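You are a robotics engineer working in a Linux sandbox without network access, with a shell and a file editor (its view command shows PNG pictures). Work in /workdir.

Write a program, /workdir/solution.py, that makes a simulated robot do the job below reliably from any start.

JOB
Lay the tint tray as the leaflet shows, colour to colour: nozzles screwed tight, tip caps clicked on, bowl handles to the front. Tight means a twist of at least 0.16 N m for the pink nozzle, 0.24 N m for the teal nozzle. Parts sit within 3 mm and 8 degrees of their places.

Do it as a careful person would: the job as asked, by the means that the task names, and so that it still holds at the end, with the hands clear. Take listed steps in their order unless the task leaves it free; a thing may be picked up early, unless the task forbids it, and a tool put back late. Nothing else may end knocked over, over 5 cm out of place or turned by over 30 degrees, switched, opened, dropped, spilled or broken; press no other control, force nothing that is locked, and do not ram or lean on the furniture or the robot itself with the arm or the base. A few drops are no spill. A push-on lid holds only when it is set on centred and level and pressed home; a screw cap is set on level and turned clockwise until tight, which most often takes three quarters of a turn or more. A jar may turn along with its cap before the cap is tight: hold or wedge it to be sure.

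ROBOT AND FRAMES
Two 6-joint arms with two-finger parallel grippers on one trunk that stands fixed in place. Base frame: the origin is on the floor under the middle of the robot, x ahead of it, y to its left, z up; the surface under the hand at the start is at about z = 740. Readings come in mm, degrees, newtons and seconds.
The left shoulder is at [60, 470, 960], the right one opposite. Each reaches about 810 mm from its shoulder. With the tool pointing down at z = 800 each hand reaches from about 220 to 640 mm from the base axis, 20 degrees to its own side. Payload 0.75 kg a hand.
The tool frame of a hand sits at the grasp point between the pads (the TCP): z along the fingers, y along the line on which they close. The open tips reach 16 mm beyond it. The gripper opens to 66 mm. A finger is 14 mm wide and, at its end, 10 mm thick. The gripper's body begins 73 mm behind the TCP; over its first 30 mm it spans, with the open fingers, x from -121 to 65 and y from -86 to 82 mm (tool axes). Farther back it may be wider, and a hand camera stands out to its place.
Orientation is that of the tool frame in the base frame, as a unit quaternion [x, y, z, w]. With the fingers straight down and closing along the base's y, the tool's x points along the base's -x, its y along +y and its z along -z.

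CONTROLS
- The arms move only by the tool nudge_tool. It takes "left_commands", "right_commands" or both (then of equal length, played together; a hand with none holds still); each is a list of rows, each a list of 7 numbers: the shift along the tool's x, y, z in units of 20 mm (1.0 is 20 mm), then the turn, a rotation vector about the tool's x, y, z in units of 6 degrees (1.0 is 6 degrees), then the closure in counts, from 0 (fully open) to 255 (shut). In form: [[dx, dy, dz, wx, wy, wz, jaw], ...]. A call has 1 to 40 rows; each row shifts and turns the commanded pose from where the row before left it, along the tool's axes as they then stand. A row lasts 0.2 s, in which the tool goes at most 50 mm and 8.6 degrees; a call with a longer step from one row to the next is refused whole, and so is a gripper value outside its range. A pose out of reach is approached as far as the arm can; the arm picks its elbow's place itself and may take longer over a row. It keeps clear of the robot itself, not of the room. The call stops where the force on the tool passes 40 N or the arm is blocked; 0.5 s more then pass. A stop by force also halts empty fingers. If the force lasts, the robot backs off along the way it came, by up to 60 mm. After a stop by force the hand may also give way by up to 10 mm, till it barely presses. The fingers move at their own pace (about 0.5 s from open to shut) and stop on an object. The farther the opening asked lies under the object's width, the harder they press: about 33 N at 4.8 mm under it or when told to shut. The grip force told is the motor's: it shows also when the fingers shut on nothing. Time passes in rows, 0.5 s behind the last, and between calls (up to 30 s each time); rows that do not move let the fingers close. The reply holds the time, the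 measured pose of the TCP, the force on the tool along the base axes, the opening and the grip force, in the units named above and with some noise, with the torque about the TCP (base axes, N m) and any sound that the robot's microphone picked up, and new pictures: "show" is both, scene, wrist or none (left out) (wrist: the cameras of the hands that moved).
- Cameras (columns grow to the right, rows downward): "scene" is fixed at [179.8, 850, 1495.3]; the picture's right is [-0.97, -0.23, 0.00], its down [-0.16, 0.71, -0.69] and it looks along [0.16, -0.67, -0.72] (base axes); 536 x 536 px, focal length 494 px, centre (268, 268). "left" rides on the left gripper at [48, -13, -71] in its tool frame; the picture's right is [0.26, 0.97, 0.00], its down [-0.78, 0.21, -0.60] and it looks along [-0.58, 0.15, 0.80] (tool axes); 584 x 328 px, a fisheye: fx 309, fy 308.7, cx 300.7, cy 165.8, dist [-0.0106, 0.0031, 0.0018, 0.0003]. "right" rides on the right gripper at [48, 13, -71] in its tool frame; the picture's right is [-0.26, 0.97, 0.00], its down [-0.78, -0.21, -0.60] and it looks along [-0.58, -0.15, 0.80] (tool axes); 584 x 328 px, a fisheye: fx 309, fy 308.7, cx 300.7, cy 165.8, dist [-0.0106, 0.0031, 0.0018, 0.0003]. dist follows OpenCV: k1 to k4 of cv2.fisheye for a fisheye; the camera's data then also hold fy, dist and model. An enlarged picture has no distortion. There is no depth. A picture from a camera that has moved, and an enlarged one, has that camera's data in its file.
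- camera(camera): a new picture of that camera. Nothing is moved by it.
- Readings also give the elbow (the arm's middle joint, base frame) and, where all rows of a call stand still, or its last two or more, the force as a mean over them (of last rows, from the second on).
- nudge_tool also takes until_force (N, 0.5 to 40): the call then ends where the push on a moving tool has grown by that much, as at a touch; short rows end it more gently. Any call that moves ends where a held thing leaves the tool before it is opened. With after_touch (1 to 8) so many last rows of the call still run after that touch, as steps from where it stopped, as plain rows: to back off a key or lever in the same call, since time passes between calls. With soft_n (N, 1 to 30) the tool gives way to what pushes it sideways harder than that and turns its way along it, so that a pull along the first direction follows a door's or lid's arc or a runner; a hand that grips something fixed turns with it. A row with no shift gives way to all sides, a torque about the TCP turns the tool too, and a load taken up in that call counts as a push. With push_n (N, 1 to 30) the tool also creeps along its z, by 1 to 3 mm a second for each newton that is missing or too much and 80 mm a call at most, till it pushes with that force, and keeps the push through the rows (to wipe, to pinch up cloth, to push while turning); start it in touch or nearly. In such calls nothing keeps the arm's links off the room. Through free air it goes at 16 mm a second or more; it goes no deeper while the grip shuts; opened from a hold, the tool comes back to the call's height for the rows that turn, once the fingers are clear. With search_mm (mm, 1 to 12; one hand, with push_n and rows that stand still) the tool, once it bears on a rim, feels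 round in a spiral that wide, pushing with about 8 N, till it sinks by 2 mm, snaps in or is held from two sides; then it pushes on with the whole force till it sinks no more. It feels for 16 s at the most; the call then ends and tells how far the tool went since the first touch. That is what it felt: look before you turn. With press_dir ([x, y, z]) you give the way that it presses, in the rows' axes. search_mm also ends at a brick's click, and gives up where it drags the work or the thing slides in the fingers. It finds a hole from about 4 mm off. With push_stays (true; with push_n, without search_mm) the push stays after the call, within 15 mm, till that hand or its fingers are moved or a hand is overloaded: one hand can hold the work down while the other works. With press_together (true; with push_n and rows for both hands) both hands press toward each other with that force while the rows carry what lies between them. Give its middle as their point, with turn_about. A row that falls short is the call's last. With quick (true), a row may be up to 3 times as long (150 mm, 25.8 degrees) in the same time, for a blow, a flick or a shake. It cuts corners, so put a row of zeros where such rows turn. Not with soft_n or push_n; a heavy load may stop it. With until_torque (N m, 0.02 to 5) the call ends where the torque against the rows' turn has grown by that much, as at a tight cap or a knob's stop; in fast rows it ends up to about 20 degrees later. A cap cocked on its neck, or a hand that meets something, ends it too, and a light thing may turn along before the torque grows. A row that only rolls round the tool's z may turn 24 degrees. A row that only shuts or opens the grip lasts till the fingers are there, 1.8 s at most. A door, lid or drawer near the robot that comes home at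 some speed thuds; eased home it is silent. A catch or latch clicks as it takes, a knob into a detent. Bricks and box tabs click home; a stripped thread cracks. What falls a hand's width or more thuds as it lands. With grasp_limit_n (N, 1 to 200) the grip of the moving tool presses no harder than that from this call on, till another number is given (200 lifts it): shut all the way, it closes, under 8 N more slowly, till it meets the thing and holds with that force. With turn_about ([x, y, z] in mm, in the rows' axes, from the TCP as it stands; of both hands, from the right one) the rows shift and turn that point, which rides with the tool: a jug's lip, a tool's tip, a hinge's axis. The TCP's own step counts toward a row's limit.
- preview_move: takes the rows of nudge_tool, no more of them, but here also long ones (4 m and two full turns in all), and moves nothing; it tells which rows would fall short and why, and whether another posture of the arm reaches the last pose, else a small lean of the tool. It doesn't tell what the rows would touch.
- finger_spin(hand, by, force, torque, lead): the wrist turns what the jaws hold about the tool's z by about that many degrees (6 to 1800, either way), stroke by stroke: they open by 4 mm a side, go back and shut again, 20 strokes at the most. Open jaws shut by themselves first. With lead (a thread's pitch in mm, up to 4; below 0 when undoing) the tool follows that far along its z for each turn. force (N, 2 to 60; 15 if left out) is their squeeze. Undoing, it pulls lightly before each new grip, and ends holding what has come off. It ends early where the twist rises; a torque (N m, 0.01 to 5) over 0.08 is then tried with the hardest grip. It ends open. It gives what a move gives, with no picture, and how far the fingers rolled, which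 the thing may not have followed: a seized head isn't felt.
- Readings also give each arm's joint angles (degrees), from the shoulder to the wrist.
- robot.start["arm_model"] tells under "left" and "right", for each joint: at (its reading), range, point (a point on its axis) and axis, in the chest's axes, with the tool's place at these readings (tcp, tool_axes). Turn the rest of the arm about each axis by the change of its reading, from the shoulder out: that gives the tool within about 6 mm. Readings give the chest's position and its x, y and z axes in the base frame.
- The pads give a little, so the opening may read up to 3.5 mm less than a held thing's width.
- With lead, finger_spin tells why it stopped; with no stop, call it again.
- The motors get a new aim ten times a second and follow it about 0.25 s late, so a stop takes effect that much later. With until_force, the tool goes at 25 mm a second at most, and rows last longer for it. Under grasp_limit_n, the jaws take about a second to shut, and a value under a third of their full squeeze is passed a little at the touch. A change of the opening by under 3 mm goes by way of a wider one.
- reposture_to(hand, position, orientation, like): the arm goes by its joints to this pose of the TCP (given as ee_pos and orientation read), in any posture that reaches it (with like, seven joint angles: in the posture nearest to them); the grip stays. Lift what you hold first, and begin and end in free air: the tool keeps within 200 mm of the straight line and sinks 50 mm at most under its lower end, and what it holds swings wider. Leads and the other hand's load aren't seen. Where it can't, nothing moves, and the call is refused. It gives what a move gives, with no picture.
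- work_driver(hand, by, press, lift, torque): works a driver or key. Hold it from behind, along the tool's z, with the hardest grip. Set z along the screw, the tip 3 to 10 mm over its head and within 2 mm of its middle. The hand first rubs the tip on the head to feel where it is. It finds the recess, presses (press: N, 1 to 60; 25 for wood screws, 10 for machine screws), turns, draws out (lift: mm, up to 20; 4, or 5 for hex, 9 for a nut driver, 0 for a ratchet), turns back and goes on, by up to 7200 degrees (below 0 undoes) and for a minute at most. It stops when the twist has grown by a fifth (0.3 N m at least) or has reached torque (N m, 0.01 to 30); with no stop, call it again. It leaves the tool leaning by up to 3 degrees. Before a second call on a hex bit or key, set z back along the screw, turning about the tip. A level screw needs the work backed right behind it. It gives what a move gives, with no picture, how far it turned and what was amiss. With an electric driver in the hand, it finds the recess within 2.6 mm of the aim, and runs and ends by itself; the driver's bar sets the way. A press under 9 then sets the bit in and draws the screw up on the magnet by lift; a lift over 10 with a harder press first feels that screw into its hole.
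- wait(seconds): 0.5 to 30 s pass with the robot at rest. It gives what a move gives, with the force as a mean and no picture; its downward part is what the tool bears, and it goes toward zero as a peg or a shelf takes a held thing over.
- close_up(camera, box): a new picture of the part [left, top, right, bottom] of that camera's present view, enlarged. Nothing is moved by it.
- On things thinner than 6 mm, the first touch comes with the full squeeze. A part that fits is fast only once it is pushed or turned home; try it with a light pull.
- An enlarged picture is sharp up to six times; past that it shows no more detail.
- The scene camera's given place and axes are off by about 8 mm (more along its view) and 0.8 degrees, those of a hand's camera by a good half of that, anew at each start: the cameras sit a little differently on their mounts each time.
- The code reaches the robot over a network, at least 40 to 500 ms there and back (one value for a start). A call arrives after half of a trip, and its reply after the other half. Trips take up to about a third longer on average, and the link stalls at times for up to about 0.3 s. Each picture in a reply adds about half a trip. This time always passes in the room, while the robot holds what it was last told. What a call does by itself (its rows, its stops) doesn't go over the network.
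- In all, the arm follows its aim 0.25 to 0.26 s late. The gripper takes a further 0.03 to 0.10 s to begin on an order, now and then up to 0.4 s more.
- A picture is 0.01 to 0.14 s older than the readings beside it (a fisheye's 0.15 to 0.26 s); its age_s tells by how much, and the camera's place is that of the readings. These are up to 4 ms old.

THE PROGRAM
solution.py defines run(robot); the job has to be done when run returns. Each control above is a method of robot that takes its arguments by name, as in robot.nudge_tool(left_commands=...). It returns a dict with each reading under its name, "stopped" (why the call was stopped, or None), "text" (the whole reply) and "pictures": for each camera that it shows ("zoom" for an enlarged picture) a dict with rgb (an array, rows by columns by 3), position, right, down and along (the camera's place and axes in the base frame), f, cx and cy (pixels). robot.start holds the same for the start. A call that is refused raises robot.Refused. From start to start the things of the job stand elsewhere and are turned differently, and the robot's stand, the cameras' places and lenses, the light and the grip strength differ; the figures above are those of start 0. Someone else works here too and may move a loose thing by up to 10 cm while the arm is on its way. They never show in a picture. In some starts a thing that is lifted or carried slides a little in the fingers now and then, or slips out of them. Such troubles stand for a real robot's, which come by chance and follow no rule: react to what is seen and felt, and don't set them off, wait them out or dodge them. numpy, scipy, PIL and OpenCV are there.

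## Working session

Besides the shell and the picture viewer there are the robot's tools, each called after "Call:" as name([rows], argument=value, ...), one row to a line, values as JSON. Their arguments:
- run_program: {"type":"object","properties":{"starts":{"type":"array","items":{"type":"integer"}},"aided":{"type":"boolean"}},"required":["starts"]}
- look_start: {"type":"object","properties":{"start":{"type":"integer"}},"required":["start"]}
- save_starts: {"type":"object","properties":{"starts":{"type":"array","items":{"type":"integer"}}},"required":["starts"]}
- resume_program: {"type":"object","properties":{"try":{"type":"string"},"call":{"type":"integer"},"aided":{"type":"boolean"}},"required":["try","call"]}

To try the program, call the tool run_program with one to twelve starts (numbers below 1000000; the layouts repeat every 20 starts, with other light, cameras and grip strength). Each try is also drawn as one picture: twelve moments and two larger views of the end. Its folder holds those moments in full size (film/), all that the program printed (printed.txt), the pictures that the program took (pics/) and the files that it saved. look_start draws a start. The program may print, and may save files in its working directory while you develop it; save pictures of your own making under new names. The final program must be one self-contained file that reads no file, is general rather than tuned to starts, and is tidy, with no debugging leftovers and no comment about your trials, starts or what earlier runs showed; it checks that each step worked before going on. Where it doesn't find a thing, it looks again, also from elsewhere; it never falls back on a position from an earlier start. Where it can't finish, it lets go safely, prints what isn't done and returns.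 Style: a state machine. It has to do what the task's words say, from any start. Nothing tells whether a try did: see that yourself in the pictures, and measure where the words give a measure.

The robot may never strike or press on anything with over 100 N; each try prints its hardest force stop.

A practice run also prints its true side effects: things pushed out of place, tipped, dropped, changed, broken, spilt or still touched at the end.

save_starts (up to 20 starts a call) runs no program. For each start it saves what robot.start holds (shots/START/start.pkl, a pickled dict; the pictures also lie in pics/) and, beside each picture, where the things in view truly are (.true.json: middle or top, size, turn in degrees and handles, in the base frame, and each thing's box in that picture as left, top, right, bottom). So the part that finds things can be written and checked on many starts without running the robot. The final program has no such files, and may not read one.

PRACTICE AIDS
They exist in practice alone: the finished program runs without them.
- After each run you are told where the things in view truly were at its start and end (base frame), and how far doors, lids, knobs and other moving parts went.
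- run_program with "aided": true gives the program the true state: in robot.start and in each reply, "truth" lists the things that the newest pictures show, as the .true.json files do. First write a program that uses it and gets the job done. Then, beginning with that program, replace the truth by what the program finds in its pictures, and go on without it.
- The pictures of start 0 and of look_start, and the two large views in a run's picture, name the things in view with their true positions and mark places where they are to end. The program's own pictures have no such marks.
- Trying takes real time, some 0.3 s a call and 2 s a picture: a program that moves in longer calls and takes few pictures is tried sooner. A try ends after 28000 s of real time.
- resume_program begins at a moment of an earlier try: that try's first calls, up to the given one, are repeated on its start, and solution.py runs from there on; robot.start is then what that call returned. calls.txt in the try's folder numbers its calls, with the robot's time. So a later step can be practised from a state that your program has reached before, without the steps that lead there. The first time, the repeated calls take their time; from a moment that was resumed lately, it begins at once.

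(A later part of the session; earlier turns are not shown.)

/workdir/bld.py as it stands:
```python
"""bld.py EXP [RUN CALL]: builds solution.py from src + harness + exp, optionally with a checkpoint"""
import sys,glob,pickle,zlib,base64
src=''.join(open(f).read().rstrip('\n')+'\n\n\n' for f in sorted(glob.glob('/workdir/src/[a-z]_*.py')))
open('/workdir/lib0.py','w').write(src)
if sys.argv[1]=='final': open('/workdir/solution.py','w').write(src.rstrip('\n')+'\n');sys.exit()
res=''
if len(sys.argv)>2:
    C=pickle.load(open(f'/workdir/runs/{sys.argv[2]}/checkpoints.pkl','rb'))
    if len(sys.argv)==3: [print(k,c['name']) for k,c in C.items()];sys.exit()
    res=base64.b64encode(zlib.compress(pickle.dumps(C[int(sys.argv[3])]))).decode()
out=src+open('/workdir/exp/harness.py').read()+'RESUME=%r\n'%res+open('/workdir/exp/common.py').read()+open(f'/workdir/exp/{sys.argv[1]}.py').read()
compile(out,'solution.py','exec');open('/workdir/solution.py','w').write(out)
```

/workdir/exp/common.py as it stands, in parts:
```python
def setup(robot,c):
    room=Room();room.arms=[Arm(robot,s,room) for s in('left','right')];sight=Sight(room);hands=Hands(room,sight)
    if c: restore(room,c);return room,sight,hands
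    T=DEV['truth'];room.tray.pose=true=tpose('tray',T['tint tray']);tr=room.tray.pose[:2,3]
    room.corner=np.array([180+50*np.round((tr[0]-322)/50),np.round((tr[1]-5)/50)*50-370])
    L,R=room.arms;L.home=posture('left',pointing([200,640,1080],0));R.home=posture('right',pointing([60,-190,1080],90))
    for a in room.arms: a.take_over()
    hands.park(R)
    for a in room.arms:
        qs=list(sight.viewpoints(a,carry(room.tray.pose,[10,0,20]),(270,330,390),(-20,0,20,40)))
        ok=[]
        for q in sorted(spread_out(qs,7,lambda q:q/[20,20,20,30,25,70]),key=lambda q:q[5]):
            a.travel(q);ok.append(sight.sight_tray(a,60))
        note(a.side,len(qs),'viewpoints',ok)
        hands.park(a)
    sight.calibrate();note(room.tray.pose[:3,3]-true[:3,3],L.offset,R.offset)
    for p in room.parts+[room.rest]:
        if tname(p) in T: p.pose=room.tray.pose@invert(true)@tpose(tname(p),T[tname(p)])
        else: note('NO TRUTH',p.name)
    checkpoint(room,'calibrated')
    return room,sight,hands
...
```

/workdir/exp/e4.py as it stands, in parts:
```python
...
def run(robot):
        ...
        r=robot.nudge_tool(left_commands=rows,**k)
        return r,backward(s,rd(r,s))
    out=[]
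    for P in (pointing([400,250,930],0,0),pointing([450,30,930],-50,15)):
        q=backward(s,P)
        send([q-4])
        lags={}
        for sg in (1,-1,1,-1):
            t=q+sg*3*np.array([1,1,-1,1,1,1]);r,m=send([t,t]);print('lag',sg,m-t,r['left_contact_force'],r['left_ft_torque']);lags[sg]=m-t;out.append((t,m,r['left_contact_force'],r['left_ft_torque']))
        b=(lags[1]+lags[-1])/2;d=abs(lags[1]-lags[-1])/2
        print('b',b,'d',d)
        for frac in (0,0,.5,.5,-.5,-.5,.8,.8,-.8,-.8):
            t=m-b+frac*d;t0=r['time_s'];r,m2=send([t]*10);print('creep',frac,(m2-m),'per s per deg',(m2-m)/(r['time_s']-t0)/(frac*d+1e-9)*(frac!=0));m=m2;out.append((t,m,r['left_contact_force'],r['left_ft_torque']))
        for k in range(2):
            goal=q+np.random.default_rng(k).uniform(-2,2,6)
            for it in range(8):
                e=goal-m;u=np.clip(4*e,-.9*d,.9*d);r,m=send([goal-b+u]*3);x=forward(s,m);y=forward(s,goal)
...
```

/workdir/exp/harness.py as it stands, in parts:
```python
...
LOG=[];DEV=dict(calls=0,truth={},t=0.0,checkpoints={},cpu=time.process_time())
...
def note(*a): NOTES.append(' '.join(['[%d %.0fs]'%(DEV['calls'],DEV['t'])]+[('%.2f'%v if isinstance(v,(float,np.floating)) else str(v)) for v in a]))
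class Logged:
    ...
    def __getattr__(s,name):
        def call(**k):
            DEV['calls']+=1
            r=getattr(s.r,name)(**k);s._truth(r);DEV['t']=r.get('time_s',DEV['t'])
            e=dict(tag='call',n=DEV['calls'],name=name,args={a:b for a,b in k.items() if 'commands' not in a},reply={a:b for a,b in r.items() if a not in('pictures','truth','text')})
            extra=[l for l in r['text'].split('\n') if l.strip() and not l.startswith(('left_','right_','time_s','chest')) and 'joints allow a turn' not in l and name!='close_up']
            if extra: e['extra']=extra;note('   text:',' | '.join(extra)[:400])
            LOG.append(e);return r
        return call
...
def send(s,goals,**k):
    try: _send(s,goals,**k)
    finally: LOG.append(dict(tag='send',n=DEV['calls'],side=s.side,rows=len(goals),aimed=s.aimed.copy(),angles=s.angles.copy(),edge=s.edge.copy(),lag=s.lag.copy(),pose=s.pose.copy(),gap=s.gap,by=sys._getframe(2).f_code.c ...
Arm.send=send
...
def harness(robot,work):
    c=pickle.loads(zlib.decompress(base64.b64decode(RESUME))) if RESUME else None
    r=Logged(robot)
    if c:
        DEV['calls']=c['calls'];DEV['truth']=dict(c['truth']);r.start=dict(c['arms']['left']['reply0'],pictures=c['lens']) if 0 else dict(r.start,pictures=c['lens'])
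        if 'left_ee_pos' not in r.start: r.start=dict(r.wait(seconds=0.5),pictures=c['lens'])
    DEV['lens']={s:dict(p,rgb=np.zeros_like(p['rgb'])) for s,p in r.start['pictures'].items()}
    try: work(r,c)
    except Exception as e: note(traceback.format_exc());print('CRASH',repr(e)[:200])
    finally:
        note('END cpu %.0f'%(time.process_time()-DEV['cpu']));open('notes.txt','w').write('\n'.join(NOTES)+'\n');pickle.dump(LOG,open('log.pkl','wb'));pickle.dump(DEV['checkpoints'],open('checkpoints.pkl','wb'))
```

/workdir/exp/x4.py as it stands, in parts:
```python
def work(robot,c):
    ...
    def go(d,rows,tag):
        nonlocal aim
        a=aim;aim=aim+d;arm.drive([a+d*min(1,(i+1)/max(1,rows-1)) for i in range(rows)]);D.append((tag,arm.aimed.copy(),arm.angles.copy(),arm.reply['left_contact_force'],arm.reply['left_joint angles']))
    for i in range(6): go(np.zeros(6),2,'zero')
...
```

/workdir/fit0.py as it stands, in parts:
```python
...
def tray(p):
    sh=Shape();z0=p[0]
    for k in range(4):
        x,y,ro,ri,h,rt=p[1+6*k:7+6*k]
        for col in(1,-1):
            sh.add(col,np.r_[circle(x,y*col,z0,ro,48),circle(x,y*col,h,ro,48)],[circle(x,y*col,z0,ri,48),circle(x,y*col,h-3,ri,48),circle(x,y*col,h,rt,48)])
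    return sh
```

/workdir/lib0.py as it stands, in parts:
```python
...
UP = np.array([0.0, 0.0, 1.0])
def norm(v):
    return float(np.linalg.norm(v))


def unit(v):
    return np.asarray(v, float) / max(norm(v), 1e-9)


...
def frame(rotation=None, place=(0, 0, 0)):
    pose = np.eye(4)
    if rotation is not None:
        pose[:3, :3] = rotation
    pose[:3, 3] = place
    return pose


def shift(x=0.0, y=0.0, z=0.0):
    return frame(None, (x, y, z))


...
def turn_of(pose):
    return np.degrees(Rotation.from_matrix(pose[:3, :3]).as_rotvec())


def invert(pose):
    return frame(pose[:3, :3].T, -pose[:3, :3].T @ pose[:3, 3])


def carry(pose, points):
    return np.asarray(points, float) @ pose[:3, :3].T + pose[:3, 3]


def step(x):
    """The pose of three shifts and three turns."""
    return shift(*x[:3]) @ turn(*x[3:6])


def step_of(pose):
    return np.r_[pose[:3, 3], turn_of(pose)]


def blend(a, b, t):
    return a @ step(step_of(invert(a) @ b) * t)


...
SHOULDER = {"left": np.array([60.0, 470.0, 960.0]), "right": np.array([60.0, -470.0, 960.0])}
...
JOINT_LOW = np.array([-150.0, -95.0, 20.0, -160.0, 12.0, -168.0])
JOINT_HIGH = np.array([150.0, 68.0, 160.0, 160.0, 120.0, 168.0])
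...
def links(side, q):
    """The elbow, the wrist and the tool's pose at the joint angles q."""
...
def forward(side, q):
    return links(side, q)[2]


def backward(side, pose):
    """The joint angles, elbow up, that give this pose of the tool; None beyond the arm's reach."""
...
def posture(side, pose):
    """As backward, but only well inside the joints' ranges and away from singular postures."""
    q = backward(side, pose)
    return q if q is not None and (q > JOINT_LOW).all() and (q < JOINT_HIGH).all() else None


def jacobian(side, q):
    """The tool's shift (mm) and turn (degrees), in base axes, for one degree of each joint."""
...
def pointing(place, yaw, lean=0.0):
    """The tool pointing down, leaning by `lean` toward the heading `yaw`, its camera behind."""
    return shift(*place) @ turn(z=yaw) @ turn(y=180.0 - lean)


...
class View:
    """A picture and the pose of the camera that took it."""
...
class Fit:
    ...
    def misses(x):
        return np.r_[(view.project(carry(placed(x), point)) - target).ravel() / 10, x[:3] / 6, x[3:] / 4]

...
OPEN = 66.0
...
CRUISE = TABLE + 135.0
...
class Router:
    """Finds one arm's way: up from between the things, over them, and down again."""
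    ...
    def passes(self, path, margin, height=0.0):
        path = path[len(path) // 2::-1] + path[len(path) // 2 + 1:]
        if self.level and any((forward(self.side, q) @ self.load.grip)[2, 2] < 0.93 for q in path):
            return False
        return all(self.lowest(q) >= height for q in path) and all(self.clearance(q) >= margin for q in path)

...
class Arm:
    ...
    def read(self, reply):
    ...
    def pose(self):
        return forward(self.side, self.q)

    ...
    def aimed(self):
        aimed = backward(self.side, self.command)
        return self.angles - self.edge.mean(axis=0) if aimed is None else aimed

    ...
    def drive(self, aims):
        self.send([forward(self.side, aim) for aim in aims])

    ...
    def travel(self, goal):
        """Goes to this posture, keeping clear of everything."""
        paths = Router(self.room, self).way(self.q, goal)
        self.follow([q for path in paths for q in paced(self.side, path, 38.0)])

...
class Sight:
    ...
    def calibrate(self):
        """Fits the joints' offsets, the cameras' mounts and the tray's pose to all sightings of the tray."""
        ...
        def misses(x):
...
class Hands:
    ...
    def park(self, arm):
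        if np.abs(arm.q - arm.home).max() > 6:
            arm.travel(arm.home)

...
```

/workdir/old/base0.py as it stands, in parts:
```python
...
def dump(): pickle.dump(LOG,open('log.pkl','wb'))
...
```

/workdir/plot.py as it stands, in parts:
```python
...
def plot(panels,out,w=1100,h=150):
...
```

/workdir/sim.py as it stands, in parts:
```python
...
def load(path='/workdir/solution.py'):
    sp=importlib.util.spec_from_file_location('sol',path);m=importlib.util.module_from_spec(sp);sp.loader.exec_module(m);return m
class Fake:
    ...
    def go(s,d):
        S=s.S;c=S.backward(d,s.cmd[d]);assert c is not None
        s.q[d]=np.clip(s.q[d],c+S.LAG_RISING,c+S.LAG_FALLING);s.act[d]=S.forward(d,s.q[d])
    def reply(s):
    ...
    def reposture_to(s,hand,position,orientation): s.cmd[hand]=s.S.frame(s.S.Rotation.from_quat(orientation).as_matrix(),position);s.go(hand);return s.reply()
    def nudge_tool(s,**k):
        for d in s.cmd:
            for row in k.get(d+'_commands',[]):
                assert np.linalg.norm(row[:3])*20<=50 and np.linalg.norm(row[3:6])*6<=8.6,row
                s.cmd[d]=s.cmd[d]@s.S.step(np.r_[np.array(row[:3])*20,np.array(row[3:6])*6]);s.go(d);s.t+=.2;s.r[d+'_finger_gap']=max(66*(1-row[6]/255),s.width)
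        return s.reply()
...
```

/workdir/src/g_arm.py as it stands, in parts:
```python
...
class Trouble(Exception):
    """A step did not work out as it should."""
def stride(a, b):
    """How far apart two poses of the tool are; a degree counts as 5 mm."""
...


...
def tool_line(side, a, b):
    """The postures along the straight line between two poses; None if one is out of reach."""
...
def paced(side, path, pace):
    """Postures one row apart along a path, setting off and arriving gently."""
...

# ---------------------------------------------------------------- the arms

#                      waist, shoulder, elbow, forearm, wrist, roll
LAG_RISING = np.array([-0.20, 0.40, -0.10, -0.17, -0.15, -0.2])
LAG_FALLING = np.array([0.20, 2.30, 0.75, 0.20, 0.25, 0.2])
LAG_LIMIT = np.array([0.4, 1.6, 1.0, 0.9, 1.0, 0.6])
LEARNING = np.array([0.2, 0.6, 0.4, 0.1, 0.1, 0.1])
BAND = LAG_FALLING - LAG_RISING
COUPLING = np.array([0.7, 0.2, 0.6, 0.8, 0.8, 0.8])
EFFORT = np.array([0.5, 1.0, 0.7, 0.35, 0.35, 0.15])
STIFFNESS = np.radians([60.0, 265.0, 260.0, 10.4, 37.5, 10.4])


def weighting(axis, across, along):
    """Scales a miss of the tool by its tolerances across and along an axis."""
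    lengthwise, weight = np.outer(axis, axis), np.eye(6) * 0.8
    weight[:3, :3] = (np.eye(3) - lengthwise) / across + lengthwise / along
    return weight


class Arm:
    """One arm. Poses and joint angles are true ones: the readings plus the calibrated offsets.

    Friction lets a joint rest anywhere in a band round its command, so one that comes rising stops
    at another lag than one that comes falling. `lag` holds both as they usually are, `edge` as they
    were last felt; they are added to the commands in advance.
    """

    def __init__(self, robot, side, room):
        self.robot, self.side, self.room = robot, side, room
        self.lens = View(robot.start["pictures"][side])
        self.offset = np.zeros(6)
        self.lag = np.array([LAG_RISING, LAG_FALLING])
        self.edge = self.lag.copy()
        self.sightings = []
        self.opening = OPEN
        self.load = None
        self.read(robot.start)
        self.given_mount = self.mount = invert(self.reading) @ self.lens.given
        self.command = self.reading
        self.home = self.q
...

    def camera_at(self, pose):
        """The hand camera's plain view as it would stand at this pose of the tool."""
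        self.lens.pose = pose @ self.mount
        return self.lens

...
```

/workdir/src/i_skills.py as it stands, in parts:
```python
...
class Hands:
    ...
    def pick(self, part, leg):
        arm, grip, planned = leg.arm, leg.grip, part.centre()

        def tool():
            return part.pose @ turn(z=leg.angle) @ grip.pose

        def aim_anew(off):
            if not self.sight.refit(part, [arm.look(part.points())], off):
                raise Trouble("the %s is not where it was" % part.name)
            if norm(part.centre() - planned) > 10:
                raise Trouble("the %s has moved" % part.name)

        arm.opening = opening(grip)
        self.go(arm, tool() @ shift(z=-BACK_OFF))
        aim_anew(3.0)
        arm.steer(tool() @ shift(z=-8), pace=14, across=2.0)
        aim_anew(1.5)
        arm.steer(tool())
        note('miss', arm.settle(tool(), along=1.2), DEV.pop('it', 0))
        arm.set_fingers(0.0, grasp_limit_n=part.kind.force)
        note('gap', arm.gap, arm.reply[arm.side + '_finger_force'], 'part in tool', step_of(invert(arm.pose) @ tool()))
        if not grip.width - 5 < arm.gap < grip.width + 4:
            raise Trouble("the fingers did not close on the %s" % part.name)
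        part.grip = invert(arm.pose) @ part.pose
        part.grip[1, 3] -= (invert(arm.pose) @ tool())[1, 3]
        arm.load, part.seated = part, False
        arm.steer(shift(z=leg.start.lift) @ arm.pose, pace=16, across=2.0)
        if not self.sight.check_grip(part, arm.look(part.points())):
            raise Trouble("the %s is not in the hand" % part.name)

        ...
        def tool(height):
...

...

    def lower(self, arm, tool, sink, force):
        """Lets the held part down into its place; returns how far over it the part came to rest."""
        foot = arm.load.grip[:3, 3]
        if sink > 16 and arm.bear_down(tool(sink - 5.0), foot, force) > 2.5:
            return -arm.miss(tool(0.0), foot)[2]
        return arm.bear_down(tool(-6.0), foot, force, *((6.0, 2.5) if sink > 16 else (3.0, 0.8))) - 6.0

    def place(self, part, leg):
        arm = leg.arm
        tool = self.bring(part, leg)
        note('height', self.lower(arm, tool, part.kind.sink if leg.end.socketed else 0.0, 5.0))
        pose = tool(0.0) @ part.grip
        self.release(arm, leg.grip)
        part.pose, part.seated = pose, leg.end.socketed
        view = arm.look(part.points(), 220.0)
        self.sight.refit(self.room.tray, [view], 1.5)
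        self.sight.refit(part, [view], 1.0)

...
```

```bash
cd /workdir; python - <<'E'
s=open('exp/common.py').read()
s=s.replace("def setup(robot,c):","def setup(robot,c,calibrate=True):").replace("    for a in room.arms:\n        qs=","    for a in room.arms if calibrate else ():\n        qs=").replace("    sight.calibrate();note","    calibrate and sight.calibrate();note")
open('exp/common.py','w').write(s)
E
cat > exp/x5.py <<'E'
def work(robot,c):
    room,sight,hands=setup(robot,c,False);D=[];rng=np.random.default_rng(int(room.tray.pose[0,3]))
    for arm in room.arms:
        n=0
        while n<12:
            r=rng.uniform(250,760);h=rng.uniform(-60,20) if arm.side=='left' else rng.uniform(55,85)
            p=SHOULDER[arm.side]+[r*np.cos(np.radians(h)),r*np.sin(np.radians(h)),rng.uniform(-20,80)]
            q=posture(arm.side,pointing(p,h+rng.uniform(-50,50),rng.uniform(-10,80)))
            R=Router(room,arm)
            if q is None or (q+5>JOINT_HIGH).any() or (q-5<JOINT_LOW).any() or not R.passes([q,q+4,q-4],30,CRUISE-30): continue
            try: arm.travel(q)
            except Trouble as e: note(e);continue
            n+=1;aim=arm.aimed.copy();pos=0
            for to in(4,-3,3,-3):
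                arm.drive([aim+pos+(to-pos)*t for t in(.1,.25,.45,.65,.8,.9,.96,1,1,1)]);D.append((arm.side,np.sign(to-pos),arm.aimed.copy(),arm.angles.copy()));pos=to
            D.pop(-4)
        hands.park(arm)
    pickle.dump(D,open('D.pkl','wb'))
E
python bld.py x5
```

```text
(no output)
```

Call:
run_program(starts=[0,2,3,7], aided=true)

```text
start 0: the program ran to its end; ended at 135 s after 46 calls; force stops 1, the hardest at 40 N; side effects: none; picture: runs/020_start0/film.png
truly, at the start (base frame, mm): tint tray middle [331.0, 198.0, 766.0], turned -86.0 degrees; pink colour bowl middle [473.0, 460.0, 766.0], turned -20.0 degrees; pink banded bottle middle [527.0, -76.0, 797.0], turned 173.0 degrees; pink tint tube middle [223.0, -71.0, 750.0], turned -3.0 degrees; pink colour brush middle [483.0, 210.0, 753.0], turned 180.0 degrees; teal colour bowl middle [285.0, 491.0, 766.0], turned 21.0 degrees; teal banded bottle middle [557.0, 1.0, 797.0], turned 98.0 degrees; teal tint tube middle [313.0, -88.0, 750.0], turned 3.0 degrees; teal colour brush middle [536.0, 179.0, 753.0], turned 180.0 degrees; pink nozzle middle [458.0, -11.0, 765.0], turned -88.0 degrees; pink tip cap middle [405.0, -39.0, 749.0], turned -85.0 degrees; teal nozzle middle [456.0, -110.0, 765.0], turned -66.0 degrees; teal tip cap middle [390.0, -134.0, 749.0], turned -130.0 degrees; brush rest middle [509.0, 194.0, 745.0], turned -91.0 degrees; tint tray leaflet middle [687.0, 320.0, 873.0], turned -89.0 degrees
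truly, at the end (base frame, mm): tint tray middle [331.0, 198.0, 766.0], turned -86.0 degrees; pink colour bowl middle [473.0, 460.0, 766.0], turned -20.0 degrees; pink banded bottle middle [527.0, -76.0, 797.0], turned 173.0 degrees; pink tint tube middle [223.0, -71.0, 750.0], turned -3.0 degrees; pink colour brush middle [483.0, 210.0, 753.0], turned 180.0 degrees; teal colour bowl middle [285.0, 491.0, 766.0], turned 21.0 degrees; teal banded bottle middle [557.0, 1.0, 797.0], turned 98.0 degrees; teal tint tube middle [313.0, -88.0, 750.0], turned 3.0 degrees; teal colour brush middle [536.0, 179.0, 753.0], turned 180.0 degrees; pink nozzle middle [458.0, -11.0, 765.0], turned -88.0 degrees; pink tip cap middle [405.0, -39.0, 749.0], turned -85.0 degrees; teal nozzle middle [456.0, -110.0, 765.0], turned -66.0 degrees; teal tip cap middle [390.0, -134.0, 749.0], turned -130.0 degrees; brush rest middle [509.0, 194.0, 745.0], turned -91.0 degrees; shampoo bottle flip lid middle [400.0, -329.0, 700.0], turned to -0.0 degrees (shut 0.0, open 150.0)
truly, parts that move: pink mailer right inner wall turns from 90 (shut) to 0 (open) degrees: -0 at the start, -0 to -0 on the way, -0 at the end; shampoo bottle flip lid turns from 0 (shut) to 150 (open) degrees: -0 at the start, -0 to -0 on the way, -0 at the end
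CRASH Trouble('the left arm was stopped: stopped in row 10 (left hand): the force on the tool passed its limit at 40 N (the readings are from after the stop); the commanded pose is now the measured one')

start 2: the program ran to its end; ended at 380 s after 125 calls; force stops 0; side effects: none; picture: runs/020_start2/film.png
truly, at the start (base frame, mm): tint tray middle [353.0, 56.0, 766.0], turned -88.0 degrees; pink colour bowl middle [538.0, 395.0, 766.0], turned -15.0 degrees; pink banded bottle middle [594.0, -240.0, 797.0], turned 135.0 degrees; pink tint tube middle [287.0, -200.0, 750.0], turned 15.0 degrees; pink colour brush middle [543.0, 132.0, 753.0], turned 170.0 degrees; teal colour bowl middle [350.0, 356.0, 766.0], turned 30.0 degrees; teal banded bottle middle [543.0, -64.0, 797.0], turned 90.0 degrees; teal tint tube middle [373.0, -198.0, 750.0], turned 3.0 degrees; teal colour brush middle [590.0, 93.0, 753.0], turned 170.0 degrees; pink nozzle middle [569.0, -128.0, 765.0], turned -122.0 degrees; pink tip cap middle [464.0, -188.0, 749.0], turned 100.0 degrees; teal nozzle middle [503.0, -142.0, 765.0], turned 171.0 degrees; teal tip cap middle [528.0, -192.0, 749.0], turned -59.0 degrees; brush rest middle [567.0, 112.0, 745.0], turned -100.0 degrees
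truly, at the end (base frame, mm): tint tray middle [353.0, 56.0, 766.0], turned -88.0 degrees; pink colour bowl middle [538.0, 395.0, 766.0], turned -15.0 degrees; pink banded bottle middle [594.0, -240.0, 797.0], turned 135.0 degrees; pink tint tube middle [287.0, -200.0, 750.0], turned 15.0 degrees; pink colour brush middle [543.0, 132.0, 753.0], turned 170.0 degrees; teal colour bowl middle [350.0, 356.0, 766.0], turned 30.0 degrees; teal banded bottle middle [543.0, -64.0, 797.0], turned 90.0 degrees; teal tint tube middle [373.0, -198.0, 750.0], turned 3.0 degrees; teal colour brush middle [590.0, 93.0, 753.0], turned 170.0 degrees; pink nozzle middle [569.0, -128.0, 765.0], turned -122.0 degrees; pink tip cap middle [464.0, -188.0, 749.0], turned 100.0 degrees; teal nozzle middle [503.0, -142.0, 765.0], turned 171.0 degrees; teal tip cap middle [528.0, -192.0, 749.0], turned -59.0 degrees; pink mailer right front ear middle [305.0, 712.0, 741.0], turned to -0.0 degrees (shut 90.0, open 0.0); pink mailer right inner wall middle [385.0, 634.0, 741.0], turned to -0.0 degrees (shut 90.0, open 0.0); pink mailer right wall top middle [385.0, 667.0, 741.0], turned to -0.0 degrees (shut 90.0, open 0.0)
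truly, parts that move: pink mailer right lid wing turns from 90 (shut) to 0 (open) degrees: 0 at the start, 0 to 0 on the way, 0 at the end; pink mailer right back ear turns from 90 (shut) to 0 (open) degrees: 0 at the start, 0 to 0 on the way, 0 at the end; pink mailer right inner wall turns from 90 (shut) to 0 (open) degrees: -0 at the start, -0 to -0 on the way, -0 at the end; pink mailer right wall top turns from 90 (shut) to 0 (open) degrees: -0 at the start, -0 to -0 on the way, -0 at the end; pink mailer right front ear turns from 90 (shut) to 0 (open) degrees: -0 at the start, -0 to -0 on the way, -0 at the end

start 3: the program ran to its end; ended at 361 s after 125 calls; force stops 0; side effects: none; picture: runs/020_start3/film.png
truly, at the start (base frame, mm): tint tray middle [378.0, 47.0, 766.0], turned -88.0 degrees; pink colour bowl middle [576.0, 238.0, 766.0], turned 3.0 degrees; pink banded bottle middle [581.0, -242.0, 797.0], turned -70.0 degrees; pink tint tube middle [283.0, -224.0, 750.0], turned -10.0 degrees; pink colour brush middle [546.0, 63.0, 753.0], turned -177.0 degrees; teal colour bowl middle [383.0, 354.0, 766.0], turned -99.0 degrees; teal banded bottle middle [582.0, -103.0, 797.0], turned -85.0 degrees; teal tint tube middle [363.0, -214.0, 750.0], turned -4.0 degrees; teal colour brush middle [601.0, 35.0, 753.0], turned -177.0 degrees; pink nozzle middle [553.0, -168.0, 765.0], turned -67.0 degrees; pink tip cap middle [433.0, -150.0, 749.0], turned 141.0 degrees; teal nozzle middle [487.0, -195.0, 765.0], turned -63.0 degrees; teal tip cap middle [422.0, -272.0, 749.0], turned -75.0 degrees; brush rest middle [574.0, 49.0, 745.0], turned -88.0 degrees
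truly, at the end (base frame, mm): tint tray middle [378.0, 47.0, 766.0], turned -88.0 degrees; pink colour bowl middle [576.0, 238.0, 766.0], turned 3.0 degrees; pink banded bottle middle [581.0, -242.0, 797.0], turned -70.0 degrees; pink tint tube middle [283.0, -224.0, 750.0], turned -10.0 degrees; pink colour brush middle [546.0, 63.0, 753.0], turned -177.0 degrees; teal colour bowl middle [383.0, 354.0, 766.0], turned -99.0 degrees; teal banded bottle middle [582.0, -103.0, 797.0], turned -85.0 degrees; teal tint tube middle [363.0, -214.0, 750.0], turned -4.0 degrees; teal colour brush middle [601.0, 35.0, 753.0], turned -177.0 degrees; pink nozzle middle [553.0, -168.0, 765.0], turned -67.0 degrees; pink tip cap middle [433.0, -150.0, 749.0], turned 141.0 degrees; teal nozzle middle [487.0, -195.0, 765.0], turned -63.0 degrees; teal tip cap middle [422.0, -272.0, 749.0], turned -75.0 degrees; pink mailer right front ear middle [304.0, 713.0, 741.0], turned to -0.0 degrees (shut 90.0, open 0.0); pink mailer right inner wall middle [385.0, 634.0, 741.0], turned to -0.0 degrees (shut 90.0, open 0.0); pink mailer right wall top middle [385.0, 667.0, 741.0], turned to -0.0 degrees (shut 90.0, open 0.0)
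truly, parts that move: pink mailer right lid wing turns from 90 (shut) to 0 (open) degrees: 0 at the start, 0 to 0 on the way, 0 at the end; pink mailer lid turns from 90 (shut) to 0 (open) degrees: -0 at the start, -0 to -0 on the way, -0 at the end; pink mailer right inner wall turns from 90 (shut) to 0 (open) degrees: -0 at the start, -0 to -0 on the way, -0 at the end; pink mailer right wall top turns from 90 (shut) to 0 (open) degrees: -0 at the start, -0 to -0 on the way, -0 at the end; pink mailer right back ear turns from 90 (shut) to 0 (open) degrees: 0 at the start, 0 to 0 on the way, 0 at the end; pink mailer right front ear turns from 90 (shut) to 0 (open) degrees: -0 at the start, -0 to -0 on the way, -0 at the end

start 7: the program ran to its end; ended at 382 s after 125 calls; force stops 0; side effects: none; picture: runs/020_start7/film.png
truly, at the start (base frame, mm): tint tray middle [472.0, 57.0, 766.0], turned -87.0 degrees; pink colour bowl middle [640.0, 413.0, 766.0], turned 13.0 degrees; pink banded bottle middle [666.0, -72.0, 797.0], turned -38.0 degrees; pink tint tube middle [399.0, -211.0, 750.0], turned 9.0 degrees; pink colour brush middle [639.0, 143.0, 753.0], turned -175.0 degrees; teal colour bowl middle [464.0, 338.0, 766.0], turned 23.0 degrees; teal banded bottle middle [655.0, -227.0, 797.0], turned 70.0 degrees; teal tint tube middle [471.0, -201.0, 750.0], turned 0.0 degrees; teal colour brush middle [695.0, 117.0, 753.0], turned -175.0 degrees; pink nozzle middle [630.0, -143.0, 765.0], turned -122.0 degrees; pink tip cap middle [517.0, -164.0, 749.0], turned -4.0 degrees; teal nozzle middle [557.0, -170.0, 765.0], turned -87.0 degrees; teal tip cap middle [574.0, -217.0, 749.0], turned 122.0 degrees; brush rest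 middle [667.0, 130.0, 745.0], turned -86.0 degrees
truly, at the end (base frame, mm): tint tray middle [472.0, 57.0, 766.0], turned -87.0 degrees; pink colour bowl middle [640.0, 413.0, 766.0], turned 13.0 degrees; pink banded bottle middle [666.0, -72.0, 797.0], turned -38.0 degrees; pink tint tube middle [399.0, -211.0, 750.0], turned 9.0 degrees; pink colour brush middle [639.0, 143.0, 753.0], turned -175.0 degrees; teal colour bowl middle [464.0, 338.0, 766.0], turned 23.0 degrees; teal banded bottle middle [655.0, -227.0, 797.0], turned 70.0 degrees; teal tint tube middle [471.0, -201.0, 750.0], turned 0.0 degrees; teal colour brush middle [695.0, 117.0, 753.0], turned -175.0 degrees; pink nozzle middle [630.0, -143.0, 765.0], turned -122.0 degrees; pink tip cap middle [517.0, -164.0, 749.0], turned -4.0 degrees; teal nozzle middle [557.0, -170.0, 765.0], turned -87.0 degrees; teal tip cap middle [574.0, -217.0, 749.0], turned 122.0 degrees; pink mailer right front ear middle [405.0, 712.0, 741.0], turned to -0.0 degrees (shut 90.0, open 0.0); pink mailer front wall middle [403.0, 820.0, 741.0], turned to 0.0 degrees (shut 90.0, open 0.0); pink mailer right inner wall middle [485.0, 634.0, 741.0], turned to -0.0 degrees (shut 90.0, open 0.0)
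truly, parts that move: pink mailer right lid wing turns from 90 (shut) to 0 (open) degrees: 0 at the start, 0 to 0 on the way, 0 at the end; pink mailer right inner wall turns from 90 (shut) to 0 (open) degrees: -0 at the start, -0 to -0 on the way, -0 at the end; pink mailer right wall top turns from 90 (shut) to 0 (open) degrees: -0 at the start, -0 to -0 on the way, -0 at the end; pink mailer right front ear turns from 90 (shut) to 0 (open) degrees: -0 at the start, -0 to -0 on the way, -0 at the end; pink mailer front wall turns from 90 (shut) to 0 (open) degrees: 0 at the start, 0 to 0 on the way, 0 at the end
```

```bash
cd /workdir; python - <<'E'
import pickle,numpy as np;from lib0 import *;from plot import plot
np.set_printoptions(precision=2,suppress=True,linewidth=200)
L=pickle.load(open('runs/020_start0/log.pkl','rb'))
for e in [e for e in L if e['tag']=='call'][-4:]: r=e['reply'];print(e['n'],r['left_joint angles'],r['left_contact_force'],r['left_ft_torque'],r['left_ee_pos'])
panels=[[],[],[]]
for st in(2,3,7):
  D=pickle.load(open(f'runs/020_start{st}/D.pkl','rb'))
  for side in('left','right'):
    out=[]
    for j in(1,2,4):
      for way in(1,-1):
        d=[x for x in D if x[0]==side and x[1]==way];y=np.array([x[3]-x[2] for x in d])[:,j];G=[]
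        for x in d:
            e,w,p=links(side,x[3]);r=np.array([np.cos(np.radians(x[3][0])),np.sin(np.radians(x[3][0])),0])
            o={1:SHOULDER[side],2:e,4:w}[j];G.append((w+100*p[:3,2]-o)@r/(1 if j!=4 else 1))
        G=np.array(G);c=np.polyfit(G/500,y,1);out.append('j%d%+d %5.2f+%5.2fg s%.2f'%(j,way,c[1],c[0],(y-np.polyval(c,G/500)).std()))
        k=np.argsort(G);panels[(1,2,4).index(j)].append(np.c_[G,y][k])
    print(st,side[0],' | '.join(out))
    print('    others',[np.array([x[3]-x[2] for x in D if x[0]==side and x[1]==w]).mean(0)[[0,3,5]] for w in(1,-1)])
plot([('joint %d'%j,p) for j,p in zip((1,2,4),panels)],'pics/id1.png',h=260)
E
```

```text
43 [51.4, -7.9, 0.0, 108.4, 6.5, 53.4, -30.2] [1.4, -0.3, -7.9] [0.29, 0.38, -0.01] [295.6, 145.2, 1032.3]
44 [57.4, 45.4, 0.0, 37.0, 3.3, 93.0, -36.1] [-14.5, 23.3, -6.6] [-0.16, 0.01, 0.04] [356.7, -15.4, 969.0]
45 [53.6, 49.9, 0.0, 39.5, 6.9, 97.1, -32.7] [-0.1, -0.5, 4.5] [-0.25, -0.23, 0.04] [364.4, 17.0, 914.3]
46 [60.5, 45.0, 0.0, 33.4, 0.1, 90.2, -39.1] [-0.7, 1.0, -1.4] [-0.12, -0.02, -0.03] [349.1, -41.8, 994.8]
2 l j1+1 -0.61+ 1.02g s0.21 | j1-1 -0.00+ 2.52g s0.14 | j2+1 -0.56+ 0.70g s0.23 | j2-1  0.77+ 0.02g s0.16 | j4+1 -0.12+-2.24g s0.21 | j4-1  0.21+ 0.28g s0.23
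    others [array([-0.21, -0.07, -0.16]), array([0.17, 0.14, 0.08])]
2 r j1+1 -0.27+ 0.49g s0.11 | j1-1  0.13+ 2.33g s0.16 | j2+1 -0.98+ 1.70g s0.19 | j2-1  0.60+ 0.18g s0.27 | j4+1 -0.13+ 0.25g s0.15 | j4-1  0.20+-0.02g s0.19
    others [array([-0.16,  0.04, -0.21]), array([0.15, 0.09, 0.09])]
3 l j1+1 -0.48+ 0.89g s0.15 | j1-1 -0.48+ 2.89g s0.20 | j2+1 -1.01+ 1.65g s0.15 | j2-1  2.61+-2.98g s0.54 | j4+1 -0.08+-1.00g s0.21 | j4-1 -0.07+ 3.44g s0.24
    others [array([-0.13, -0.2 , -0.11]), array([0.16, 0.02, 0.14])]
3 r j1+1 -0.31+ 0.57g s0.06 | j1-1 -0.09+ 2.59g s0.12 | j2+1 -0.17+ 0.27g s0.15 | j2-1 -0.86+ 2.37g s0.17 | j4+1 -0.14+ 1.39g s0.19 | j4-1  0.29+-0.27g s0.12
    others [array([-0.16, -0.08, -0.06]), array([0.18, 0.18, 0.03])]
7 l j1+1 -0.52+ 0.79g s0.09 | j1-1  0.09+ 2.28g s0.18 | j2+1  0.12+-0.08g s0.16 | j2-1  0.59+ 0.24g s0.31 | j4+1 -0.23+ 0.25g s0.20 | j4-1  0.20+ 0.72g s0.27
    others [array([-0.15, -0.26, -0.05]), array([ 0.16,  0.14, -0.04])]
7 r j1+1 -0.05+ 0.32g s0.10 | j1-1  0.09+ 2.43g s0.12 | j2+1  0.10+-0.11g s0.21 | j2-1 -0.29+ 1.37g s0.20 | j4+1 -0.31+ 1.51g s0.20 | j4-1  0.43+-1.00g s0.13
    others [array([-0.12, -0.05, -0.18]), array([0.14, 0.1 , 0.09])]
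```

View /workdir/pics/id1.png

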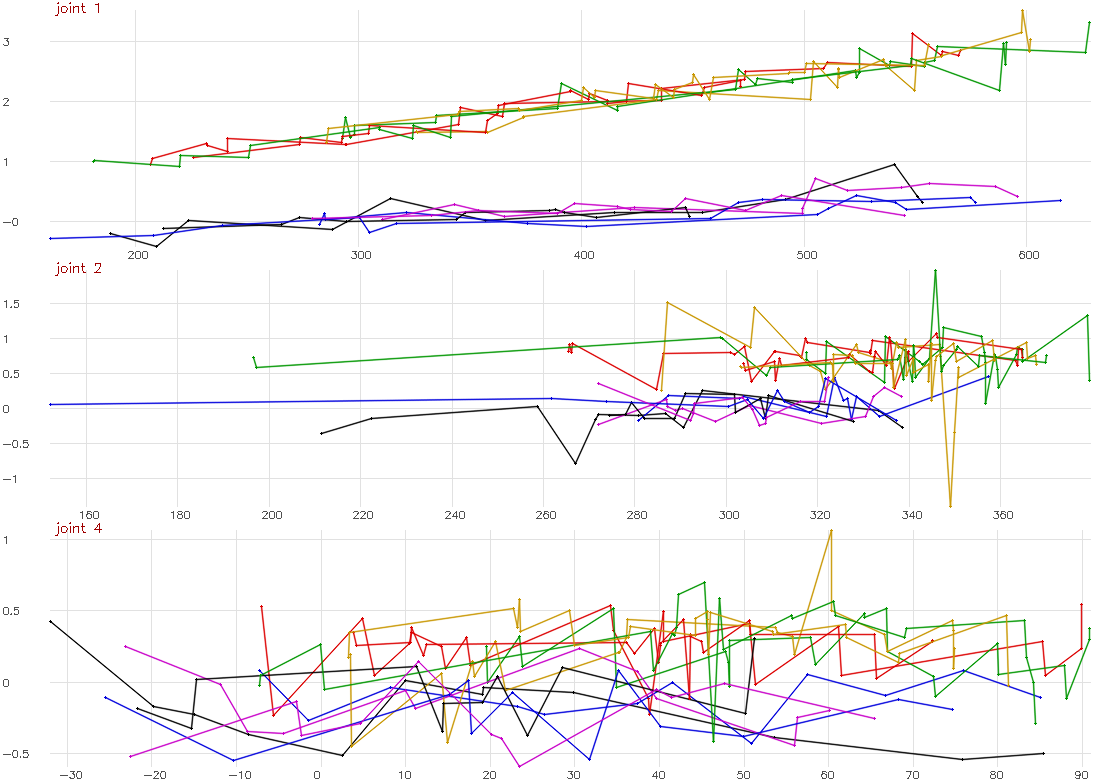

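```bash
cd /workdir; cp src/g_arm.py old/g_arm_v2.py; python - <<'E'
s=open('src/g_arm.py').read()
head=s[:s.index('# ---------------------------------------------------------------- the arms')]
tail=s[s.index('    def camera_at(self, pose):'):]
mid='''# ---------------------------------------------------------------- the arms

#                   waist, shoulder, elbow, forearm, wrist, roll
EFFORT = np.array([0.3, 0.6, 0.42, 0.2, 0.2, 0.1])
TRIM_LIMIT = np.array([0.15, 0.5, 0.4, 0.25, 0.3, 0.2])
STIFFNESS = np.radians([60.0, 265.0, 260.0, 10.4, 37.5, 10.4])
STRETCHED = 50.0


def usual_lag(side, q):
    """How far from its command friction and weight leave each joint: when it came rising, and when falling."""
    _, wrist, pose = links(side, q)
    reach = norm((wrist + 100 * pose[:3, 2] - SHOULDER[side])[:2]) / 500
    return np.array([[-0.16, 0.68 * reach - 0.38, 0.0, -0.12, -0.15, -0.12], [0.16, 2.45 * reach, 0.75, 0.12, 0.28, 0.12]])


def weighting(axis, across, along):
    """Scales a miss of the tool by its tolerances across and along an axis."""
    lengthwise, weight = np.outer(axis, axis), np.eye(6) * 0.8
    weight[:3, :3] = (np.eye(3) - lengthwise) / across + lengthwise / along
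    return weight


class Arm:
    """One arm. Poses and joint angles are true ones: the readings plus the calibrated offsets.

    Friction lets a joint rest anywhere in a band round its command. The edges of that band, the
    usual lags plus a `trim` felt on the way, are added to the commands in advance.
    """

    def __init__(self, robot, side, room):
        self.robot, self.side, self.room = robot, side, room
        self.lens = View(robot.start["pictures"][side])
        self.offset = np.zeros(6)
        self.trim = np.zeros((2, 6))
        self.sightings = []
        self.opening = OPEN
        self.load = None
        self.read(robot.start)
        self.given_mount = self.mount = invert(self.reading) @ self.lens.given
        self.command = self.reading
        self.home = self.q

    def read(self, reply):
        side, way = self.side, 1 if self.side == "left" else -1
        self.reading = frame(Rotation.from_quat(reply[side + "_orientation"]).as_matrix(), reply[side + "_ee_pos"])
        self.joints = np.delete(reply[side + "_joint angles"], 2) * [-way, 1, 1, way, 1, way]
        self.gap = reply[side + "_finger_gap"]
        self.twist = float(np.dot(reply[side + "_ft_torque"], self.reading[:3, 2]))
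        self.words = reply["text"]
        self._stands_at(self.reading)
        if "commanded pose is now the measured" in self.words:
            self.command = self.reading

    def _stands_at(self, reading):
        """Takes the joint angles that best suit both their own coarse readings and that of the tool's pose."""
        rough, weight = forward(self.side, self.joints), np.array([12.0] * 3 + [16.0] * 3)
        miss = np.r_[reading[:3, 3] - rough[:3, 3], turn_of(reading @ invert(rough))]
        rows = np.r_[jacobian(self.side, self.joints) * weight[:, None], np.eye(6) * 15.0]
        self.angles = self.joints + np.linalg.lstsq(rows, np.r_[miss * weight, np.zeros(6)], rcond=None)[0]
        if self.load:
            self.load.pose = self.pose @ self.load.grip

    @property
    def q(self):
        return self.angles + self.offset

    @property
    def pose(self):
        return forward(self.side, self.q)

    @property
    def aimed(self):
        aimed = backward(self.side, self.command)
        return self.aim(self.q, 0.0) if aimed is None else aimed

    def aim(self, q, push):
        """The command for resting at q, leaning into each joint's friction by `push` (-1 to 1)."""
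        rising, falling = usual_lag(self.side, q) + self.trim
        return q - self.offset - (rising + falling) / 2 + (falling - rising) / 2 * push

    def pressure(self, force, torque=(0, 0, 0)):
        """What to add to the command for the tool to press with this force and torque."""
        return jacobian(self.side, self.q).T @ np.r_[np.degrees(force) / 1000, torque] / STIFFNESS

    def take_over(self):
        """Gives the arm a command that is known exactly, where it stands."""
        goal = forward(self.side, self.aim(self.q, 0.0))
        turned = Rotation.from_matrix(goal[:3, :3]).as_quat()
        try:
            reply = self.robot.reposture_to(hand=self.side, position=goal[:3, 3].tolist(), orientation=turned.tolist())
        except self.robot.Refused:
            return
        self.command = goal
        self.read(reply)

    def _play(self, goals, options):
        """Plays rows through these commanded poses; returns why they were stopped, if they were.

        The robot takes a row to 0.1 mm and 0.01 degrees.
        """
        rows, poses, pose = [], [], self.command
        jaw = int(round(np.clip(255 * (1 - self.opening / OPEN), 0, 255)))
        for goal in goals:
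            count = int(stride(pose, goal) / 42) + 1
            for target in [blend(pose, goal, (i + 1) / count) for i in range(count)]:
                way = step_of(invert(pose) @ target)
                way = np.r_[way[:3].round(1), way[3:].round(2)]
                rows.append(np.r_[way[:3] / 20, way[3:] / 6].tolist() + [jaw])
                pose = pose @ step(way)
                poses.append(pose)
        for first in range(0, len(rows), 40):
            reply = self.robot.nudge_tool(**{self.side + "_commands": rows[first:first + 40]}, **options)
            self.command = poses[first:first + 40][-1]
            self.read(reply)
            if reply["stopped"]:
                return reply["stopped"]
        return None

    def send(self, goals, **options):
        """As _play. A stretched arm takes its own friction for a large force, so it may go on after a stop."""
        for _ in range(4):
            stopped = self._play(goals, options)
            if not stopped:
                return
            if self.q[2] > STRETCHED:
                break
            resting = forward(self.side, self.aim(self.q, 0.0))
            goals = [resting] + goals[int(np.argmin([stride(resting, goal) for goal in goals])):]
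        raise Trouble("the %s arm was stopped: %s" % (self.side, stopped))

    def drive(self, aims):
        self.send([forward(self.side, aim) for aim in aims])

    def set_fingers(self, opening, **options):
        self.opening = opening
        self.send([self.command] * 3, **options)

    def relax(self):
        """Takes the command back to where the tool presses on nothing."""
        self.trim *= 0.0
        self.drive([self.aim(self.q, 0.0)] * 2)

    def follow(self, path, extra=0.0):
        """Moves through the postures in `path`, one row each; `extra` is added to the commands."""
        self.trim *= 0.0
        middle, aims = self.aim(self.q, 0.0), []
        push = np.clip((self.aimed - extra - middle) / (self.aim(self.q, 1.0) - middle), -1, 1)
        for q, change in zip(path, np.diff(np.r_[[self.q], path], axis=0)):
            push = np.clip(push + change / 0.12, -1, 1)
            aims.append(self.aim(q, push) + extra)
        self.drive(aims + [aims[-1]] * 2)

    def travel(self, goal):
        """Goes to this posture, keeping clear of everything."""
        paths = Router(self.room, self).way(self.q, goal)
        self.follow([q for path in paths for q in paced(self.side, path, 38.0)])

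    def slide(self, goal, pace=15.0, extra=0.0):
        """Goes to this pose along a straight line."""
        path = tool_line(self.side, self.pose, goal)
        if path is None:
            raise Trouble("the %s arm can't reach along its line" % self.side)
        self.follow(paced(self.side, [self.q] + path, pace), extra)

    def miss(self, goal, point):
        return np.r_[carry(goal, point) - carry(self.pose, point), turn_of(goal @ invert(self.pose))]

    def correct(self, goal, point, weight):
        """One step toward the goal, by the joints with little friction and those that need not turn round."""
        before, aimed, miss = self.q, self.aimed, weight @ self.miss(goal, point)
        slope = jacobian(self.side, before)
        slope[:3] += np.cross(np.radians(slope[3:]).T, self.pose[:3, :3] @ point).T
        slack = np.zeros(6)
        for _ in range(3):
            effort = np.diag(EFFORT + 2.5 * slack) / max(1.0, norm(miss) / 6)
            change = np.linalg.lstsq(np.r_[weight @ slope, effort], np.r_[miss, np.zeros(6)], rcond=None)[0]
            slack = np.maximum(slack, np.sign(change) * (self.aim(before, np.sign(change)) - aimed))
        way = np.sign(change) * (np.abs(change) * np.linalg.norm(weight @ slope, axis=0) > 0.2)
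        self.drive([np.where(way == 0, aimed, self.aim(before + change, way))] * 2)
        self.trim += 0.3 * (self.q - before - change) * [way > 0, way < 0]
        self.trim = np.clip(self.trim, -TRIM_LIMIT, TRIM_LIMIT)
        DEV['it'] = DEV.get('it', 0) + 1

    def settle(self, goal, point=(0, 0, 0), axis=UP, across=0.7, along=2.0, tries=8):
        """Works the tool's `point` onto its place at the pose `goal`; returns by how much it still misses."""
        weight = weighting(axis, across, along)
        for _ in range(tries):
            miss = self.miss(goal, point)
            if norm((weight @ miss)[:3]) < 1.0 and norm(miss[3:]) < 1.5:
                break
            self.correct(goal, point, weight)
        return self.miss(goal, point)[:3]

    def steer(self, goal, point=(0, 0, 0), pace=8.0, across=1.2, give=6.0):
        """Goes toward this pose in short, corrected steps, or till it trails them by `give`; returns the way left."""
        start = self.pose
        way = carry(goal, point) - carry(start, point)
        count, axis = int(norm(way) / pace) + 1, unit(way)
        for i in range(count):
            target = blend(start, goal, (i + 1) / count)
            for _ in range(3):
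                self.correct(target, point, weighting(axis, across, 2.0))
                miss = self.miss(target, point)[:3]
                if norm(np.cross(miss, axis)) < across and miss @ axis < give:
                    break
            if miss @ axis > give:
                break
        return float(self.miss(goal, point)[:3] @ axis)

    def press(self, force):
        """Presses with this force, over and above the joints' friction; returns how far the tool went that way."""
        before, rest = self.pose[:3, 3], self.aim(self.q, 0.0)
        extra = self.pressure(force)
        aim = self.aim(self.q, np.sign(extra) * (np.abs(extra) > 0.1)) + extra
        self.drive([rest + (aim - rest) * share for share in (0.4, 0.6, 0.75, 0.9, 1.0, 1.0)])
        return float((self.pose[:3, 3] - before) @ unit(force))

'''
open('src/g_arm.py','w').write(head+mid+tail)
h=open('exp/harness.py').read().replace("edge=s.edge.copy(),lag=s.lag.copy()","edge=usual_lag(s.side,s.q)+s.trim");open('exp/harness.py','w').write(h)
k=open('src/i_skills.py').read()
a=k.index('        foot = arm.load.grip[:3, 3]\n');b=k.index('    def place(')
k=k[:a]+'''        foot = arm.load.grip[:3, 3]
        if sink > 16 and arm.steer(tool(sink - 7.0), foot, pace=3.0, across=0.9, give=4.5) > 4.5:
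            return -arm.miss(tool(0.0), foot)[2]
        arm.steer(tool(-9.0), foot, *((5.0, 2.5) if sink > 16 else (3.0, 0.9)), give=4.5)
        return -arm.miss(tool(0.0), foot)[2]

'''+k[b:]
k=k.replace("def lower(self, arm, tool, sink, force):","def lower(self, arm, tool, sink):").replace("else 0.0, 5.0))","else 0.0))").replace("arm.reply[arm.side + '_finger_force'], ","")
open('src/i_skills.py','w').write(k)
E
sed -i "s/s.q\[d\]=np.clip(s.q\[d\],c+S.LAG_RISING,c+S.LAG_FALLING)/s.q[d]=np.clip(s.q[d],*(c+S.usual_lag(d,c)))/; s/        return r$/        for d,q in s.q.items(): w=1 if d=='left' else -1;r[d+'_joint angles']=np.insert(q*[-w,1,1,w,1,w],2,0).tolist()\n        return r/" sim.py
cat > exp/x6.py <<'E'
def work(robot,c):
    room,sight,hands=setup(robot,c,False);D=[];rng=np.random.default_rng(int(room.tray.pose[0,3]))
    for arm in room.arms:
        n=0
        while n<6:
            r=rng.uniform(400,780);h=rng.uniform(-60,20) if arm.side=='left' else rng.uniform(55,85)
            p=SHOULDER[arm.side]+[r*np.cos(np.radians(h)),r*np.sin(np.radians(h)),rng.uniform(-20,30)]
            goal=pointing(p,h+rng.uniform(-50,50),rng.uniform(-10,80));q=posture(arm.side,goal);low=shift(z=-30)@goal
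            R=Router(room,arm)
            if q is None or posture(arm.side,low) is None or not R.passes([q,posture(arm.side,low)],20,CRUISE-50): continue
            try: arm.travel(q)
            except Trouble as e: note(e);continue
            n+=1;m0=arm.miss(goal,[0,0,0])[:3];DEV['it']=0;k=len(LOG)
            m1=arm.settle(goal,across=0.6);i1=DEV.pop('it');P=np.array([e['pose'][:3,3]-p for e in LOG[k:] if e['tag']=='send']+[m1]);k=len(LOG)
            left=arm.steer(low,pace=3,across=0.9,give=4.5);i2=DEV.pop('it');S=np.array([e['pose'][:3,3]-p for e in LOG[k:] if e['tag']=='send']);lat=np.linalg.norm(S[:,:2],axis=1);k=len(LOG)
            arm.slide(goal);m3=arm.miss(goal,[0,0,0])[:3];arm.slide(low,pace=6);m4=arm.miss(low,[0,0,0])[:3]
            note('RES el %3.0f'%q[2],'travel %.1f %4.1f'%(norm(m0[:2]),m0[2]),'| settle it',i1,'%.1f %4.1f worst %.1f %.1f'%(norm(m1[:2]),m1[2],np.linalg.norm(P[:,:2],axis=1).max(),abs(P[:,2]).max()),'| down it',i2,'left %4.1f lat rms %.1f max %.1f'%(left,np.sqrt((lat**2).mean()),lat.max()),'| up %.1f %4.1f'%(norm(m3[:2]),m3[2]),'dn %.1f %4.1f'%(norm(m4[:2]),m4[2]))
        if arm.side=='left':
            q=np.array([-55,45,28,0,85,-30.]);arm.travel(q);aim=arm.aimed
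            for i in range(30):
                st=arm._play([forward('left',aim+np.array([0,1,-1,0,0,0])*3*(-1)**i*t) for t in(0,.5,1,1)],{})
                if st:
                    note('STOP',arm.angles-aim,arm.words[:300]);b=arm.angles;arm.send([arm.command]*4);note('STOP zero rows',arm.angles-b)
                    q=np.array([-55,30,60,0,85,-30.]);arm.travel(q);note('STOP then travel',arm.q-q);arm.travel(q+5);note('STOP then travel',arm.q-q-5);break
        hands.park(arm)
E
python bld.py x6 && export OMP_NUM_THREADS=1 OPENBLAS_NUM_THREADS=1 && python sim.py 0 && grep -c RES /tmp/notes.txt; tail -3 /tmp/notes.txt
```

```text
12
[184 155s] RES el 131 travel 0.0 -0.1 | settle it 0 0.0 -0.1 worst 0.0 0.1 | down it 11 left  0.2 lat rms 0.1 max 0.3 | up 0.1  0.1 dn 0.2  0.0
[197 165s] RES el  57 travel 0.0  0.0 | settle it 0 0.0  0.0 worst 0.0 0.0 | down it 10 left  0.1 lat rms 0.1 max 0.3 | up 0.0 -0.2 dn 0.0 -0.0
[198 169s] END cpu 4
```

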